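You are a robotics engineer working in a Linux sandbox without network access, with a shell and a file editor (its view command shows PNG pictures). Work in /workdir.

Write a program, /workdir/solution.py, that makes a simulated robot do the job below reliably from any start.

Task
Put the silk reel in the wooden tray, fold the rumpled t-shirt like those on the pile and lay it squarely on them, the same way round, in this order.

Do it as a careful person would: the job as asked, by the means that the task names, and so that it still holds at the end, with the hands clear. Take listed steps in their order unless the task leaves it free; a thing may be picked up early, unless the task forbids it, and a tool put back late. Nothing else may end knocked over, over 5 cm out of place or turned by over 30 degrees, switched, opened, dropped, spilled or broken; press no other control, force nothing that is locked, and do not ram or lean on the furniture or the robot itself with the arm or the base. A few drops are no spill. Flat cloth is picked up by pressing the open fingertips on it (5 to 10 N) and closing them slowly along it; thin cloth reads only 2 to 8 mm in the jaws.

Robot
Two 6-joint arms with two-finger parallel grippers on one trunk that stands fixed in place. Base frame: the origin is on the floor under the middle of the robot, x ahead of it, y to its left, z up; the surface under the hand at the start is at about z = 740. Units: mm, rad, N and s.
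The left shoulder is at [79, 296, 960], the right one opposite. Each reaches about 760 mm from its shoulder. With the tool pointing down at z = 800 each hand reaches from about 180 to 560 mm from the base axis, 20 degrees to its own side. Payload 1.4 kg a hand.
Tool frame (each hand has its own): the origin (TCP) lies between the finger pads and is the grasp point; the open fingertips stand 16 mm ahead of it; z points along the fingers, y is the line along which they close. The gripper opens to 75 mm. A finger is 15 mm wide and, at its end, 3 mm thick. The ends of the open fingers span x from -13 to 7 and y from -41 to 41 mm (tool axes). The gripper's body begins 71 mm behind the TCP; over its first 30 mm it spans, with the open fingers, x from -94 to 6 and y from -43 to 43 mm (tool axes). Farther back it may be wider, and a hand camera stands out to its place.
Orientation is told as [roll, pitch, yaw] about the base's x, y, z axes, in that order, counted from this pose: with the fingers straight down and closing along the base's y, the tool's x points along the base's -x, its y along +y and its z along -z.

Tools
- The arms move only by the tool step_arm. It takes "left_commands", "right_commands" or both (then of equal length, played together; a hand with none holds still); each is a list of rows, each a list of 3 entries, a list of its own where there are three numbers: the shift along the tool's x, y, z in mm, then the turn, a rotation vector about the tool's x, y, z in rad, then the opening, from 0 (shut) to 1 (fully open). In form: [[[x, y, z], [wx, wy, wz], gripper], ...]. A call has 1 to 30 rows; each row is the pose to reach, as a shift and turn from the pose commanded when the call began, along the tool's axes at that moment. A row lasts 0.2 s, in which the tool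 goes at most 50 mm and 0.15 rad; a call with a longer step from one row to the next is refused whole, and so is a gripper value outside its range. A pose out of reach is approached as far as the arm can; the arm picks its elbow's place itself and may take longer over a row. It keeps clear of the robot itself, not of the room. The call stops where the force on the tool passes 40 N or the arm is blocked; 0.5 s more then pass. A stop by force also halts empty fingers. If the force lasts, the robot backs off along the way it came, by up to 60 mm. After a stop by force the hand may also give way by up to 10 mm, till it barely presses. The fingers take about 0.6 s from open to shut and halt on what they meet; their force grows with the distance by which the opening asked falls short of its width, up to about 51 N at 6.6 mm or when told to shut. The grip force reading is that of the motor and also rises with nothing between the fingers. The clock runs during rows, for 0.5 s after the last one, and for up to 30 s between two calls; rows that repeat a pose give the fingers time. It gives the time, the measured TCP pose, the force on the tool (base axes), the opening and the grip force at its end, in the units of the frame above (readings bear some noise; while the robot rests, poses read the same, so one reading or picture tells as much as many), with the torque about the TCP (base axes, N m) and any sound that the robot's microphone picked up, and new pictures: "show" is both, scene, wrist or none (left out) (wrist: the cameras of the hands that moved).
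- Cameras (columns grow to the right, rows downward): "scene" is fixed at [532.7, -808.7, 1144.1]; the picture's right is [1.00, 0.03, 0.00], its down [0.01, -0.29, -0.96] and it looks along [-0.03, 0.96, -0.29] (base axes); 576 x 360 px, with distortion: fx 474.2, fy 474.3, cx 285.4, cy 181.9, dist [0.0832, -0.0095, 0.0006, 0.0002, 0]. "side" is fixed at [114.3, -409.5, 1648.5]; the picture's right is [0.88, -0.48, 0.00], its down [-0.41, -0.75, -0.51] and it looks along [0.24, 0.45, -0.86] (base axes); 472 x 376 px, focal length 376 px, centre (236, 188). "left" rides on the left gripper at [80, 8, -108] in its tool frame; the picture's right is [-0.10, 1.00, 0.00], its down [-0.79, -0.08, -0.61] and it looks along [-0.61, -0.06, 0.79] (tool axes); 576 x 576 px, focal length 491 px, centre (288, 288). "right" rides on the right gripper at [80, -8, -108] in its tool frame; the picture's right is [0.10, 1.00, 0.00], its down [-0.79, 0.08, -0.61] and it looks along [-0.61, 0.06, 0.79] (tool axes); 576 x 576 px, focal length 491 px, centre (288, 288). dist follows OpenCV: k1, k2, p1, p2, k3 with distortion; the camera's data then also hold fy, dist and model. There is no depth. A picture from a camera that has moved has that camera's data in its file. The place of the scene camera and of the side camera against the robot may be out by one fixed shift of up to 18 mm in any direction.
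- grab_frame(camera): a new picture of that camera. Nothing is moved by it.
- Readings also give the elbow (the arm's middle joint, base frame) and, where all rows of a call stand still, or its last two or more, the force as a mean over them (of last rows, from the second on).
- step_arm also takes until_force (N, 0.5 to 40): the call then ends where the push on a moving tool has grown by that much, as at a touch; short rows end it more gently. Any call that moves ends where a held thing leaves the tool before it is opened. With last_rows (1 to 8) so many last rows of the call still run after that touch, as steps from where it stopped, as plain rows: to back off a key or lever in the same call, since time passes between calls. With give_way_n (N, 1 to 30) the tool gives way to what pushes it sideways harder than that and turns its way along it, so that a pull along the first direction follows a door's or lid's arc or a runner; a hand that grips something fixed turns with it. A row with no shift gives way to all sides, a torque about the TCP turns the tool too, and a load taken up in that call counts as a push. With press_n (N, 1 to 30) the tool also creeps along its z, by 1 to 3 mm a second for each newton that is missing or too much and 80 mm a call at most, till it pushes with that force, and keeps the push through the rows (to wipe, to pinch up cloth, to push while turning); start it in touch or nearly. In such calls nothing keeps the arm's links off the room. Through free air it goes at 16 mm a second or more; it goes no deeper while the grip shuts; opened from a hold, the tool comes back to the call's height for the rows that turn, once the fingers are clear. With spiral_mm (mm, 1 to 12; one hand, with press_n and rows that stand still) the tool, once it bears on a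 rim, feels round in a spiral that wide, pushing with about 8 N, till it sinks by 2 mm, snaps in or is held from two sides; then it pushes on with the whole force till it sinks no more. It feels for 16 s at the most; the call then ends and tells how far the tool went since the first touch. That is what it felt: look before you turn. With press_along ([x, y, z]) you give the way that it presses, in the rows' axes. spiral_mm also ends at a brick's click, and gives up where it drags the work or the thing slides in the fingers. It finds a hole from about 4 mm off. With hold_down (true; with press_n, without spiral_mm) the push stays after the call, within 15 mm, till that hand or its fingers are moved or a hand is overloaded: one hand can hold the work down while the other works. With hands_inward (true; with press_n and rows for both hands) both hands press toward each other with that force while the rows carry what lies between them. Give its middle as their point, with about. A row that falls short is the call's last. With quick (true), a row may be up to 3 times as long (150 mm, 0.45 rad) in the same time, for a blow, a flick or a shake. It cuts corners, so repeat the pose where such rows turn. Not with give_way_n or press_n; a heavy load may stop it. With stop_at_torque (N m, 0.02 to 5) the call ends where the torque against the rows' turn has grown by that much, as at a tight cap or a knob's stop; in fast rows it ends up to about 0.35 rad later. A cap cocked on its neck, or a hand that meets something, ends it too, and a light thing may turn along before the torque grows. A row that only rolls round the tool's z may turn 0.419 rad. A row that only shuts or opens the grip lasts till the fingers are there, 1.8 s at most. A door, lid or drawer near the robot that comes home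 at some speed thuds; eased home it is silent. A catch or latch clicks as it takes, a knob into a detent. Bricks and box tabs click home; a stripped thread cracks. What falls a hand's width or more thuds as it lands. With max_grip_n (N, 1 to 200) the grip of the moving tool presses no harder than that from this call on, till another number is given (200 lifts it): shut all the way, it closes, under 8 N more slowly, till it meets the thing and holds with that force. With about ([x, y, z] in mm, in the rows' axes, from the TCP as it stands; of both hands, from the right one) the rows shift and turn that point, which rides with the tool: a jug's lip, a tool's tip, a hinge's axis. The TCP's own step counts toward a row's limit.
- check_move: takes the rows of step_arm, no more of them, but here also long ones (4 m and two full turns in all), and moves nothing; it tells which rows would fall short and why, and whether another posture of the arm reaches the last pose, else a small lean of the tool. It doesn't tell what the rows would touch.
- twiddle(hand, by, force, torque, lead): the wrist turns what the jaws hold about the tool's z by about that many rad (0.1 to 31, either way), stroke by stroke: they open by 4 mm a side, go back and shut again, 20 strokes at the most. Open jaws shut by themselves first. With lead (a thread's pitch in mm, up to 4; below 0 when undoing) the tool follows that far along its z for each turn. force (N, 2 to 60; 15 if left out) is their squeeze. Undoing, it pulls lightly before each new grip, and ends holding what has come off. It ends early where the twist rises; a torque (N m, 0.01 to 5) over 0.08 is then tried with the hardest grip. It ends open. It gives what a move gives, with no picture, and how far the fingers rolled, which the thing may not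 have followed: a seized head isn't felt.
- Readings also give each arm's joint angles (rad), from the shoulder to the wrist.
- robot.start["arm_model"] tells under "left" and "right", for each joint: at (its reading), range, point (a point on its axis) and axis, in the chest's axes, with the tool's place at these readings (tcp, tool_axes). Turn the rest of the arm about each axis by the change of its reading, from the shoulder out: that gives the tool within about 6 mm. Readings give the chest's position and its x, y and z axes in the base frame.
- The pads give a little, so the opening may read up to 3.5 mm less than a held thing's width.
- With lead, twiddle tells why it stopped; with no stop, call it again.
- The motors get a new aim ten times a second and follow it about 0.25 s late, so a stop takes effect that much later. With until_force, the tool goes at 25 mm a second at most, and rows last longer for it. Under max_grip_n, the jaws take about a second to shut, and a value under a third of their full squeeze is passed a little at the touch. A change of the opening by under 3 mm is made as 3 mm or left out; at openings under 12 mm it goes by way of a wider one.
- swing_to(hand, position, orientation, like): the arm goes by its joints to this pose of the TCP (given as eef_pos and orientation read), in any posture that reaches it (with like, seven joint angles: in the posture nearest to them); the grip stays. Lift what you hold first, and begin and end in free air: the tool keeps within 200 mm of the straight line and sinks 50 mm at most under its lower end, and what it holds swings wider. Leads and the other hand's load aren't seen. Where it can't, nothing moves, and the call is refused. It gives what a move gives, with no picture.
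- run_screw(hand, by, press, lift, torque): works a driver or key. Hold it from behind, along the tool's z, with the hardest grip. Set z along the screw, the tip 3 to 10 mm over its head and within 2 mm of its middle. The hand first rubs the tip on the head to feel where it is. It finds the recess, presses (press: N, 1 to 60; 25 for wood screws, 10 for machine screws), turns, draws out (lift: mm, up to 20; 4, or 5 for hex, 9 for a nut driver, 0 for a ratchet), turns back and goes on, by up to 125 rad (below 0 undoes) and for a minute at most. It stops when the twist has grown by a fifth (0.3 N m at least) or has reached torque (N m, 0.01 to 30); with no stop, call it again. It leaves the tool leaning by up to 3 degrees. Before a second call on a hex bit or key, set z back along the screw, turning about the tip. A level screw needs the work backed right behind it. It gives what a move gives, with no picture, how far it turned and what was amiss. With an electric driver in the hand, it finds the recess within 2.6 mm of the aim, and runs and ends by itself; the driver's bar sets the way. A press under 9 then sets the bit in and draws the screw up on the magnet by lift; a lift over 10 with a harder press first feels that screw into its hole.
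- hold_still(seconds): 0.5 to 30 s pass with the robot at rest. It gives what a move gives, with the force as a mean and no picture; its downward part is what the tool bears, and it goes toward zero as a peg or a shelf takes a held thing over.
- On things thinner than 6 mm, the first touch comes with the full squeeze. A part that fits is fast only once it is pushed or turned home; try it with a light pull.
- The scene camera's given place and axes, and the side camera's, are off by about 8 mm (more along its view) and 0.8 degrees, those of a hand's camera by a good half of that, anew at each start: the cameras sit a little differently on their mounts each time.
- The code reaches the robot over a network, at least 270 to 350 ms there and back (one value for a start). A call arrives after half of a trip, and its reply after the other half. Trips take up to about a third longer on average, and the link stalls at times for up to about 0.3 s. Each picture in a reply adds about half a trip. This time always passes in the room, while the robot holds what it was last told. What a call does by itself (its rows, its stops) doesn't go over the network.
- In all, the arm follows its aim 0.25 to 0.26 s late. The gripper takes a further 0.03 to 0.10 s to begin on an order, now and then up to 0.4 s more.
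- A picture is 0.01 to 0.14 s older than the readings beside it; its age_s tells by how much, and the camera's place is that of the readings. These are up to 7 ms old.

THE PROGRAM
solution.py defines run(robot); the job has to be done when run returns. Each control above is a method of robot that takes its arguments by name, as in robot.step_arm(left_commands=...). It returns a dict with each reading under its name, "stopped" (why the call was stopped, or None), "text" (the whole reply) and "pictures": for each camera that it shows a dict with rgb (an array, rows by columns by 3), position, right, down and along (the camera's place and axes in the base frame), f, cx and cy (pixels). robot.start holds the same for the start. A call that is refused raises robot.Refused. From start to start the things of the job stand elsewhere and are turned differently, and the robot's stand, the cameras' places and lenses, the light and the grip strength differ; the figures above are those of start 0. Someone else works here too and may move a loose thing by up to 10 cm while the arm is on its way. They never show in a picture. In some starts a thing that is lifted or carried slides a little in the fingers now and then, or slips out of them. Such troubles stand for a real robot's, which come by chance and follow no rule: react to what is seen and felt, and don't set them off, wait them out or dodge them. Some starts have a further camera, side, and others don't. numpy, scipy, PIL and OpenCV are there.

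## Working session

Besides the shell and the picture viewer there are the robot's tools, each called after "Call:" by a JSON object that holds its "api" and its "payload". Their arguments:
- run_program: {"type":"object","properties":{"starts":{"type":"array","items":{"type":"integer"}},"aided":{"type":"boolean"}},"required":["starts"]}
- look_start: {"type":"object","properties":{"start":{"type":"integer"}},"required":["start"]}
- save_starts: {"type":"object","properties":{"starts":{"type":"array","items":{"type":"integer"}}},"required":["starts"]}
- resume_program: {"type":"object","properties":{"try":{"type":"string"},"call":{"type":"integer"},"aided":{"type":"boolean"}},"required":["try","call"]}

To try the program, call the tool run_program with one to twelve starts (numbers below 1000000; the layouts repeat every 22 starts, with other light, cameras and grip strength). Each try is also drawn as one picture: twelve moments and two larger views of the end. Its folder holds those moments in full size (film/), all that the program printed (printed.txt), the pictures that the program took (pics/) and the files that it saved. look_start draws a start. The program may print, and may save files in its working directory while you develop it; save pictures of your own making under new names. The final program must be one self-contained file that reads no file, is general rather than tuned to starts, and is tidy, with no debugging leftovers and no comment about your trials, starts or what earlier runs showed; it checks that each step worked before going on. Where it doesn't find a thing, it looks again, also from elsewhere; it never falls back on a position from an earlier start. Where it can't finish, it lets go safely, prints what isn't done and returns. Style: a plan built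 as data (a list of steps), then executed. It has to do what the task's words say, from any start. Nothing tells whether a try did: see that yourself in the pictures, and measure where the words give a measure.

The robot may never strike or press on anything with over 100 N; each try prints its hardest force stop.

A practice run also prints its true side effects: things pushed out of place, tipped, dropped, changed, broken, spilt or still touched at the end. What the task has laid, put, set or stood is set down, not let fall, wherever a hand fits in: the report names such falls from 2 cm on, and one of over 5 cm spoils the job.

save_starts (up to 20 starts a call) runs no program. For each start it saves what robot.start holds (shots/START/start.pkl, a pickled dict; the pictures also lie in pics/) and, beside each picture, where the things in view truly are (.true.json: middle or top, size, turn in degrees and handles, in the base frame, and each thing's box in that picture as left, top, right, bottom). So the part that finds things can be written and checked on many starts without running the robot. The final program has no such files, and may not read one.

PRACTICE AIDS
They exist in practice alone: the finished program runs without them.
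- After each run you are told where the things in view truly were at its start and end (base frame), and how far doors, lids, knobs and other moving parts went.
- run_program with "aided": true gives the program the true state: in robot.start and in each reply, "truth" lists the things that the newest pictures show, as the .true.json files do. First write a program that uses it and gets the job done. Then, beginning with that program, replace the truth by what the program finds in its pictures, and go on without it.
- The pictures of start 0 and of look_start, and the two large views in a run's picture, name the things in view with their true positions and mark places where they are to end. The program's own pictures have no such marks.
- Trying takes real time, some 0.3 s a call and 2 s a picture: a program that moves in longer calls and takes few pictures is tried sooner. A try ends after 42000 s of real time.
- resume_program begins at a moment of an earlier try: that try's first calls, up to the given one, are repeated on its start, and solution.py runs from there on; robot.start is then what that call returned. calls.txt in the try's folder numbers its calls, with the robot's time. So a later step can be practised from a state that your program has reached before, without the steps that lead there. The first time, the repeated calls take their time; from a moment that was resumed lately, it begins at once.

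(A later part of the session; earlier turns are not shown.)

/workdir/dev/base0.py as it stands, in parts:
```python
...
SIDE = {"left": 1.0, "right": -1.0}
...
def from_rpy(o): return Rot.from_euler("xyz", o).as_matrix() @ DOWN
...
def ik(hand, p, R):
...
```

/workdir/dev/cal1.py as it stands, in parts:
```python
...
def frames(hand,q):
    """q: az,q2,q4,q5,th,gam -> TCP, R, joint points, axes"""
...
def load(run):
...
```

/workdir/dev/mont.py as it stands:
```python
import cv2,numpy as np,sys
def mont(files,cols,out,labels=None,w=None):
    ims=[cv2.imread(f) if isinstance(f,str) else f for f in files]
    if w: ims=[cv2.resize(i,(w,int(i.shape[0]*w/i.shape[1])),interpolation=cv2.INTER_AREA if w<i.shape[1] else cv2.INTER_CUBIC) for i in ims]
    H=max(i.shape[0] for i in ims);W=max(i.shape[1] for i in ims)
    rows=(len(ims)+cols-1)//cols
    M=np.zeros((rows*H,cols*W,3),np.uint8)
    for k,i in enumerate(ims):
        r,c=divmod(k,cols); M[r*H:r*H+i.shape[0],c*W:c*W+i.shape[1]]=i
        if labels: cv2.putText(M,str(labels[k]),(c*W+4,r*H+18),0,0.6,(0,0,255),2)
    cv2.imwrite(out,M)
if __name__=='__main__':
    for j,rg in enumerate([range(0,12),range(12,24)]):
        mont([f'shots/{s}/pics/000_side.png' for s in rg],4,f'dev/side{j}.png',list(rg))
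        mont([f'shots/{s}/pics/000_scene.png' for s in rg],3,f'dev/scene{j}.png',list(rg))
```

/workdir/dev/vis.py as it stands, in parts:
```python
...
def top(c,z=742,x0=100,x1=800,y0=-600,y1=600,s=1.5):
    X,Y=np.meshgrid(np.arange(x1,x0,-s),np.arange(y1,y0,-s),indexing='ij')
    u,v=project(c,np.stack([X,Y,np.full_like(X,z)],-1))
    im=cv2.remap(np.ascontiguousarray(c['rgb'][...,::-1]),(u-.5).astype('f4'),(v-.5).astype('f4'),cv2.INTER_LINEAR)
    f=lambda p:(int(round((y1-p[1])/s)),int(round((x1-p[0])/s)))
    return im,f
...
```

View /workdir/dev/t.png

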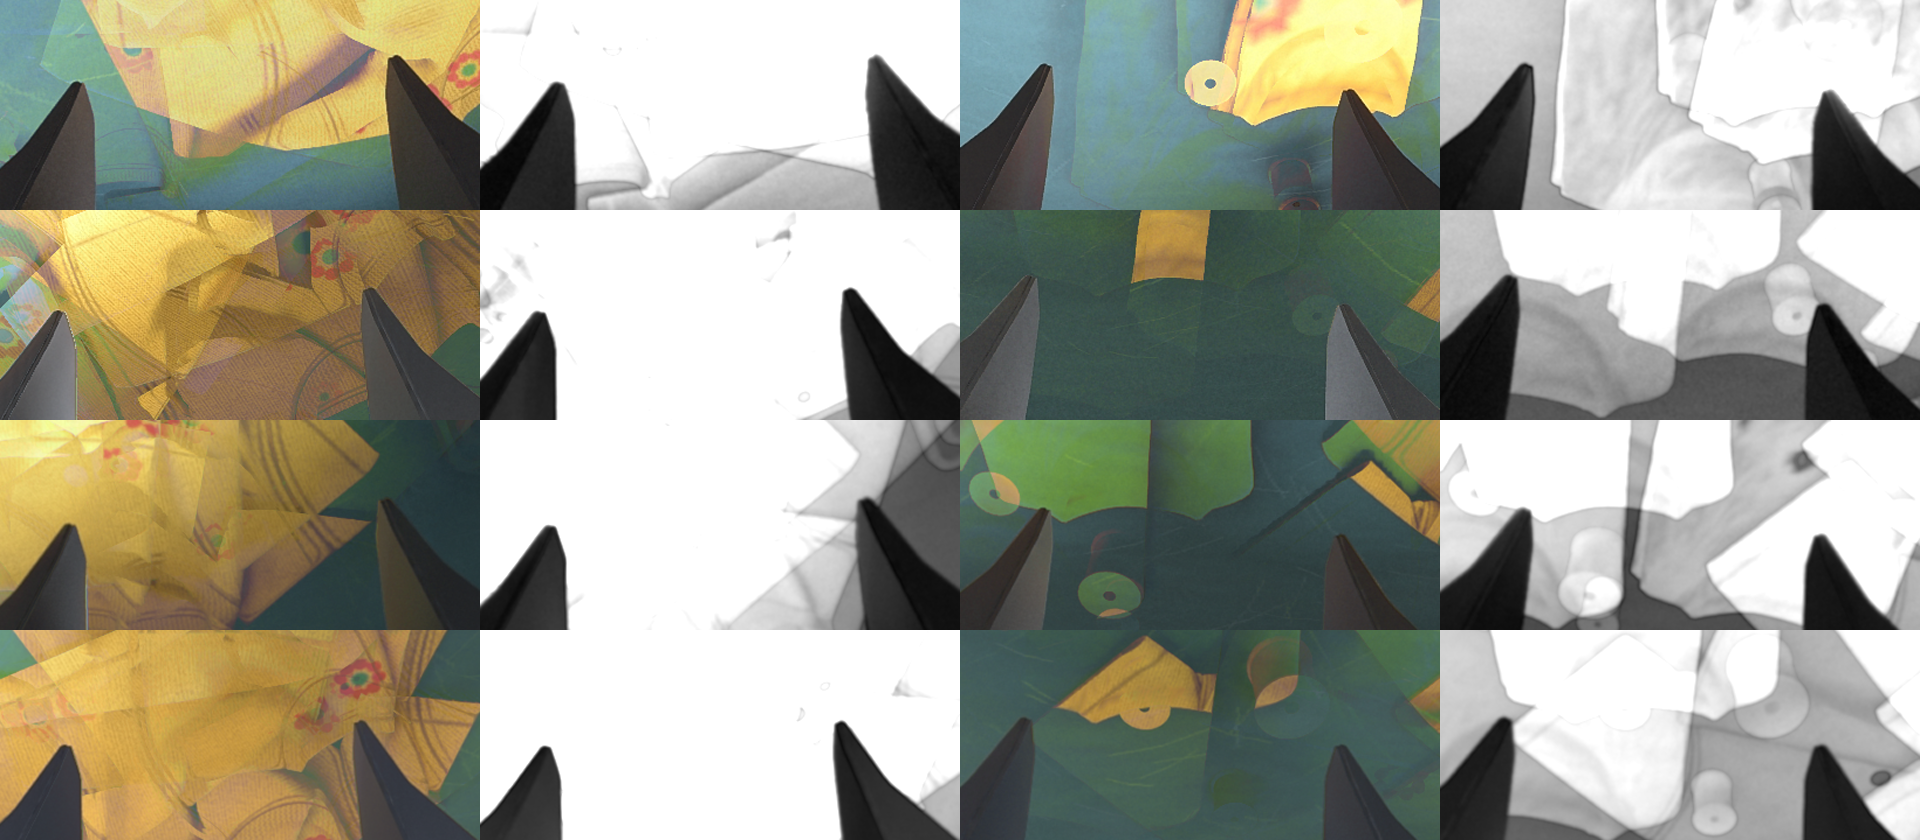

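```bash
cd /workdir; df -h . | tail -1; cat > dev/tips.py <<'E'
from cal1 import *
out={h:[] for h in SIDE}
for s in range(40):
    st=pickle.load(open(f'/workdir/shots/{s}/start.pkl','rb'))
    for h in SIDE:
        c=st['pictures'][h];b=cv2.GaussianBlur(c['rgb'],(0,0),.8).astype('f4')+3
        r,g,bl=b[...,0],b[...,1],b[...,2]
        bg=((g>1.16*r))|((r>1.45*bl)&(r>80))
        fg=cv2.morphologyEx((~bg).astype('u1'),cv2.MORPH_OPEN,np.ones((4,4)))
        tips=[]
        for x0,x1 in((90,260),(340,510)):
            w=fg[170:330,x0:x1];n,lab=cv2.connectedComponents(w);k=np.bincount(lab[-1][lab[-1]>0]).argmax()
            ys,xs=np.nonzero(lab==k);t=ys.min();tips+=[x0+xs[ys<=t+2].mean()+.5,170+t]
        out[h].append(tips)
    if s==0:
        for h in SIDE:
            c=st['pictures'][h];R=from_rpy(st[h+'_orientation']);print(h,R.T@(c['position']-st[h+'_eef_pos']),R.T@c['along'],R.T@c['down'])
            out[h+'m']=(R.T@(c['position']-st[h+'_eef_pos']),R.T@np.c_[c['right'],c['down'],c['along']])
for h in SIDE:
    a=np.array(out[h]);med=np.median(a,0);good=(abs(a-med)<35).all(1);a=a[good]
    print(h,good.sum(),a.mean(0),a.std(0),a.min(0),a.max(0),(a[:,2]-a[:,0]).std())
    C,M=out[h+'m']
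    for u,v in a.mean(0).reshape(2,2):
        d=M@[(u-288)/491.1,(v-288)/491.1,1];print(C+d*(16-C[2])/d[2])
print(set(round(pickle.load(open(f'/workdir/shots/{s}/start.pkl','rb'))['pictures']['left']['f']) for s in range(40)))
E
cd dev; python3 tips.py
```

```text
/dev/vda        252G  1.9G   80G   3% /
left [  80.1     8.86 -108.64] [-0.61 -0.06  0.79] [-0.79 -0.08 -0.61]
right [  79.57   -8.48 -107.68] [-0.61  0.06  0.79] [-0.79  0.08 -0.61]Traceback (most recent call last):
  File "/workdir/dev/tips.py", line 12, in <module>
    w=fg[170:330,x0:x1];n,lab=cv2.connectedComponents(w);k=np.bincount(lab[-1][lab[-1]>0]).argmax()
                                                           ~~~~~~~~~~~~~~~~~~~~~~~~~~~~~~~~~~~~~~^^
ValueError: attempt to get argmax of an empty sequence
```

```bash
cd /workdir/dev; sed -i 's/k=np.bincount(lab\[-1\]\[lab\[-1\]>0\]).argmax()/k=np.bincount(lab[-1][lab[-1]>0],minlength=1).argmax()/' tips.py; python3 tips.py
```

```text
left [  80.1     8.86 -108.64] [-0.61 -0.06  0.79] [-0.79 -0.08 -0.61]
right [  79.57   -8.48 -107.68] [-0.61  0.06  0.79] [-0.79  0.08 -0.61]
left 36 [151.81 247.19 417.73 224.14] [11.77  9.39 11.55  9.87] [123.38 222.   390.73 200.  ] [182.38 264.   438.65 242.  ] 10.262234489470952
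[  3.95 -39.61  16.  ]
[ 4.18 39.57 16.  ]
right 33 [155.48 223.48 419.42 243.94] [ 9.01  9.96  9.24 10.92] [135.68 196.   397.98 219.  ] [172.62 241.   439.75 264.  ] 8.87605187079807
[  4.27 -39.46  16.  ]
[ 4.82 38.25 16.  ]
{491}
```

```bash
cd /workdir/dev; cat > kp.py <<'E'
from cal1 import *
for run in ['005_start2','005_start3','005_start9','005_start37']:
  R=pickle.load(open(f'/workdir/runs/{run}/rec.pkl','rb'))
  for h in SIDE:
    st=R[0][2];p=np.array(st[h+'_eef_pos']);A=from_rpy(st[h+'_orientation']);D=[];T=[]
    for n,k,r in R[1:]:
        if n!='step_arm': continue
        row=k[h+'_commands'][-1];p=p+A@row[0];A=A@Rot.from_rotvec(row[1]).as_matrix()
        pm=np.array(r[h+'_eef_pos']);q=ik(h,pm,from_rpy(r[h+'_orientation']))[0];qc=ik(h,p,A)[0]
        _,_,P,X=frames(h,q)
        tau=np.einsum('ij,ij->i',X,np.cross((pm-P)*1e-3,r[h+'_force'])+r[h+'_moment'])
        D.append(q-qc);T.append(tau)
    D=np.array(D);T=np.array(T)
    print(run,h,'kp',[round(np.polyfit(D[:,j],T[:,j],1)[0],1) for j in range(6)],'corr',np.array([np.corrcoef(D[:,j],T[:,j])[0,1] for j in range(6)]),'dq std mrad',D.std(0)*1000,'mean',D.mean(0)*1000)
E
python3 kp.py | sed 's/np.float64//g'
```

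```text
005_start2 left kp [(18.9), (-18.9), (33.6), (1.3), (-1.6), (-0.2)] corr [ 0.44 -0.46  0.37  0.01 -0.06 -0.04] dq std mrad [ 4.77 14.97 13.65  8.09  3.5   7.54] mean [-1.35 -2.47  4.38 -2.16  0.78 -0.24]
005_start2 right kp [(12.9), (-22.8), (50.5), (-45.3), (4.1), (-0.3)] corr [ 0.41 -0.75  0.78 -0.66  0.22 -0.03] dq std mrad [ 5.24 18.26 18.4  13.99  5.16  8.04] mean [ 2.04  2.87 -1.2  -1.93  0.39 -1.05]
005_start3 left kp [(20.4), (-19.6), (114.1), (-31.4), (11.9), (-2.0)] corr [ 0.44 -0.47  0.84 -0.22  0.46 -0.26] dq std mrad [ 5.07 13.92  9.16  6.51  4.08  5.47] mean [-0.37  0.72 -1.86  1.43  0.22 -1.04]
005_start3 right kp [(29.2), (-33.3), (76.6), (16.6), (-5.7), (-0.9)] corr [ 0.58 -0.7   0.56  0.1  -0.25 -0.13] dq std mrad [ 3.91 12.33  9.61  6.56  4.18  7.64] mean [-0.17  0.65  1.34 -0.38  0.1   2.62]
005_start9 left kp [(34.6), (-17.7), (48.0), (-12.3), (3.3), (1.1)] corr [ 0.78 -0.69  0.57 -0.11  0.1   0.15] dq std mrad [ 5.36 15.97 13.11  8.58  3.44  7.63] mean [-0.01  0.97 -0.7   0.05  1.01 -0.04]
005_start9 right kp [(6.0), (-15.0), (54.2), (-10.1), (6.6), (0.3)] corr [ 0.16 -0.59  0.7  -0.11  0.27  0.05] dq std mrad [ 5.13 16.13 12.    7.47  3.4   6.15] mean [-0.41 -1.74  4.8  -4.25  0.5   2.  ]
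005_start37 left kp [(13.4), (-15.5), (72.8), (-52.2), (-6.1), (-0.8)] corr [ 0.26 -0.48  0.75 -0.46 -0.21 -0.11] dq std mrad [ 4.45 13.47 11.19  8.25  3.85  7.1 ] mean [ 0.13  2.92 -5.03  2.82  1.9  -0.32]
005_start37 right kp [(12.4), (-24.6), (78.8), (-24.8), (-5.4), (1.6)] corr [ 0.29 -0.56  0.6  -0.14 -0.29  0.16] dq std mrad [ 4.9  12.91  9.47  5.81  5.39  5.64] mean [ 0.13 -0.99  1.81 -1.8  -2.59  0.33]
```

```bash
cd /workdir/dev; cat > room.py <<'E'
from vis import *
ims=[]
for s,c in ((13,'scene'),(21,'scene'),(1,'side'),(13,'side')):
    st=pickle.load(open(f'/workdir/shots/{s}/start.pkl','rb'))
    im,f=top(st['pictures'][c],740,0,1100,-700,1000,s=2)
    for x in range(0,1100,100): cv2.line(im,f((x,1000)),f((x,-700)),(255,255,255),1);cv2.putText(im,str(x),f((x,990)),0,.4,(0,0,255))
    for y in range(-700,1000,100): cv2.line(im,f((0,y)),f((1100,y)),(255,255,255),1);cv2.putText(im,str(y),f((10,y)),0,.4,(0,0,255))
    ims.append(im)
mont(ims,2,'t.png')
E
python3 room.py
```

```text
(no output)
```

View /workdir/dev/t.png

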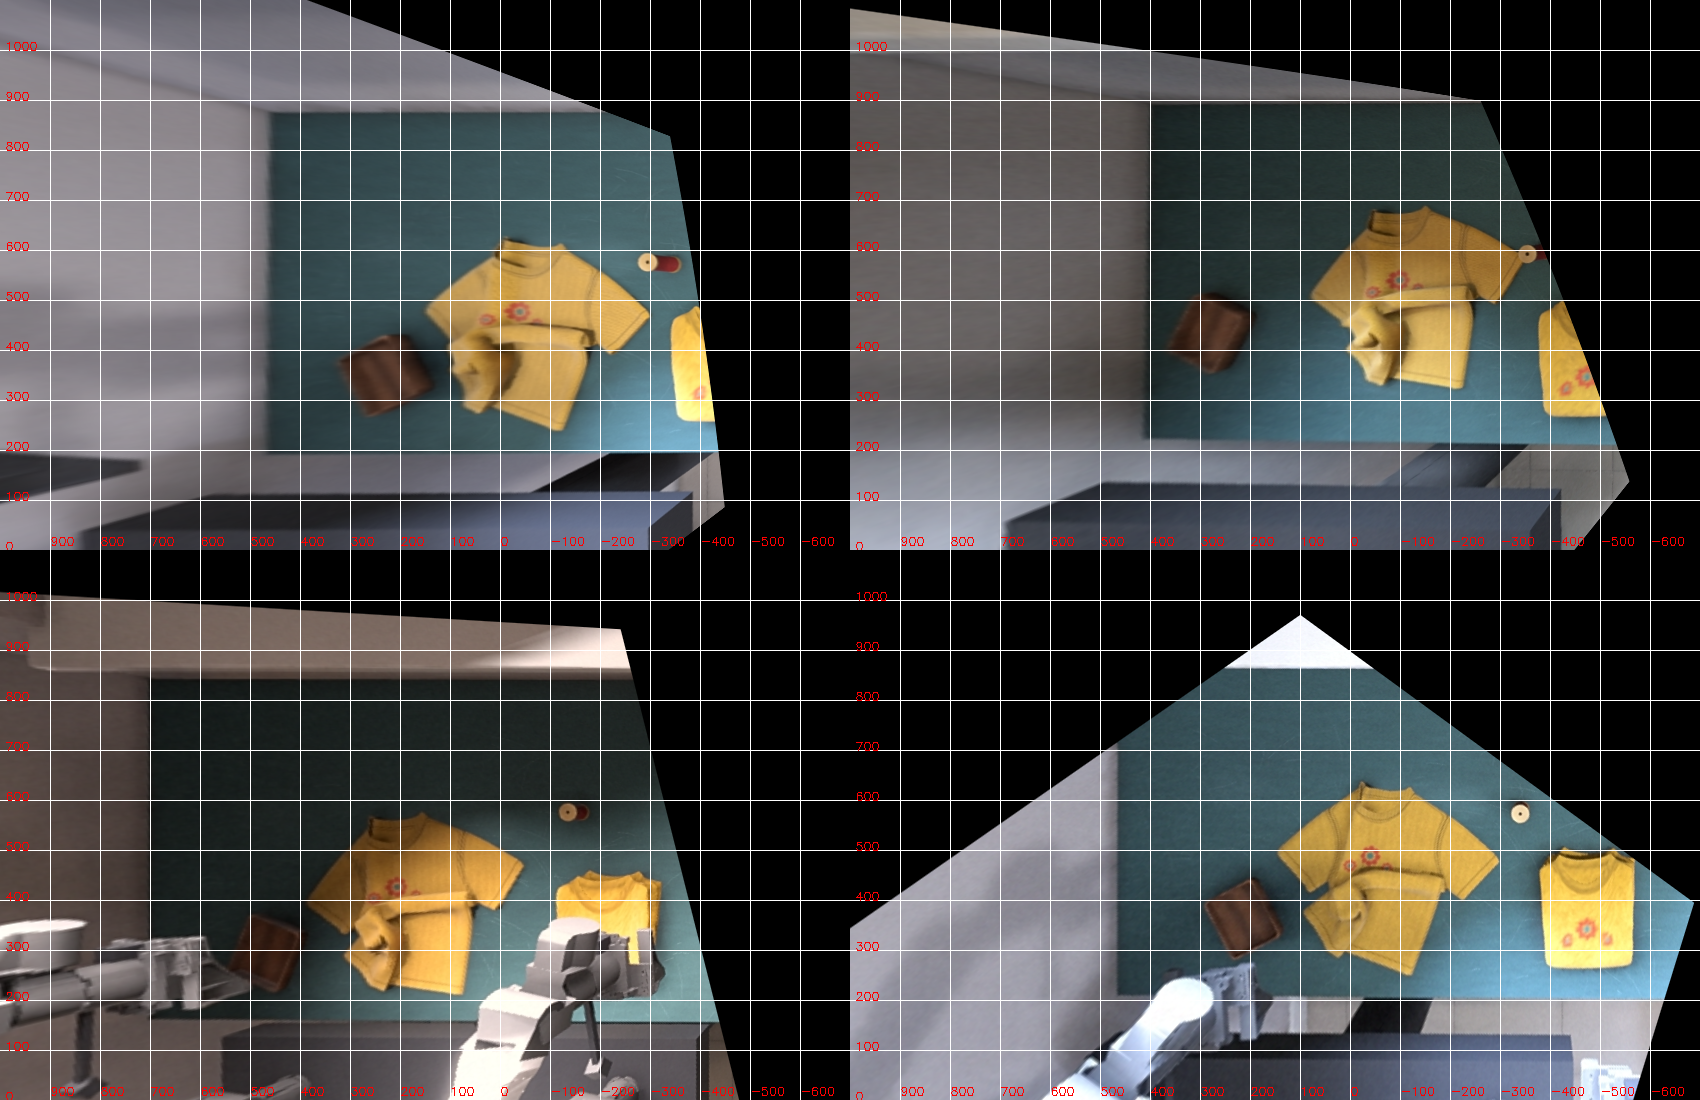

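```bash
cd /workdir/dev; cat > col.py <<'E'
from vis import *
import json
ims=[]
for s in range(40):
    st=pickle.load(open(f'/workdir/shots/{s}/start.pkl','rb'))
    for h in ('left','right'):
        b=cv2.GaussianBlur(st['pictures'][h]['rgb'],(0,0),1).astype('f4')+4
        r,g,bl=b[...,0],b[...,1],b[...,2]
        a=np.log(r/g)[:190].ravel();c=np.log(g/bl)[:190].ravel()
        H=np.histogram2d(c,a,bins=(150,150),range=((-.6,1.9),(-1.2,1.3)))[0]
        ims.append(H)
H=np.log1p(np.array(ims)).mean(0)[::-1];H=(H/H.max())**.5*255
im=cv2.applyColorMap(cv2.resize(H.astype('u1'),(900,900),interpolation=0),cv2.COLORMAP_JET)
for v in np.arange(-1,1.3,.2): x=int((v+1.2)/2.5*900);cv2.line(im,(x,0),(x,900),(255,255,255));cv2.putText(im,'%.1f'%v,(x,890),0,.5,(255,255,255))
for v in np.arange(-.4,1.9,.2): y=900-int((v+.6)/2.5*900);cv2.line(im,(0,y),(900,y),(255,255,255));cv2.putText(im,'%.1f'%v,(0,y),0,.5,(255,255,255))
crops=[]
for s in range(40):
    st=pickle.load(open(f'/workdir/shots/{s}/start.pkl','rb'))
    for h in ('left','right'):
        for t in json.load(open(f'/workdir/shots/{s}/pics/000_{h}.true.json'))['things']:
            if 'box' in t and t['name'] in('silk reel','wooden tray'):
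                x0,y0,x1,y1=t['box'];c=st['pictures'][h]['rgb'][max(y0-8,0):y1+8,max(x0-8,0):x1+8,::-1]
                if min(c.shape[:2])>45: crops.append(cv2.resize(c,(112,112)))
mont(crops[:64],8,'t2.png');c=cv2.imread('t2.png');mont([im,c],2,'t.png')
E
python3 col.py
```

```text
(no output)
```

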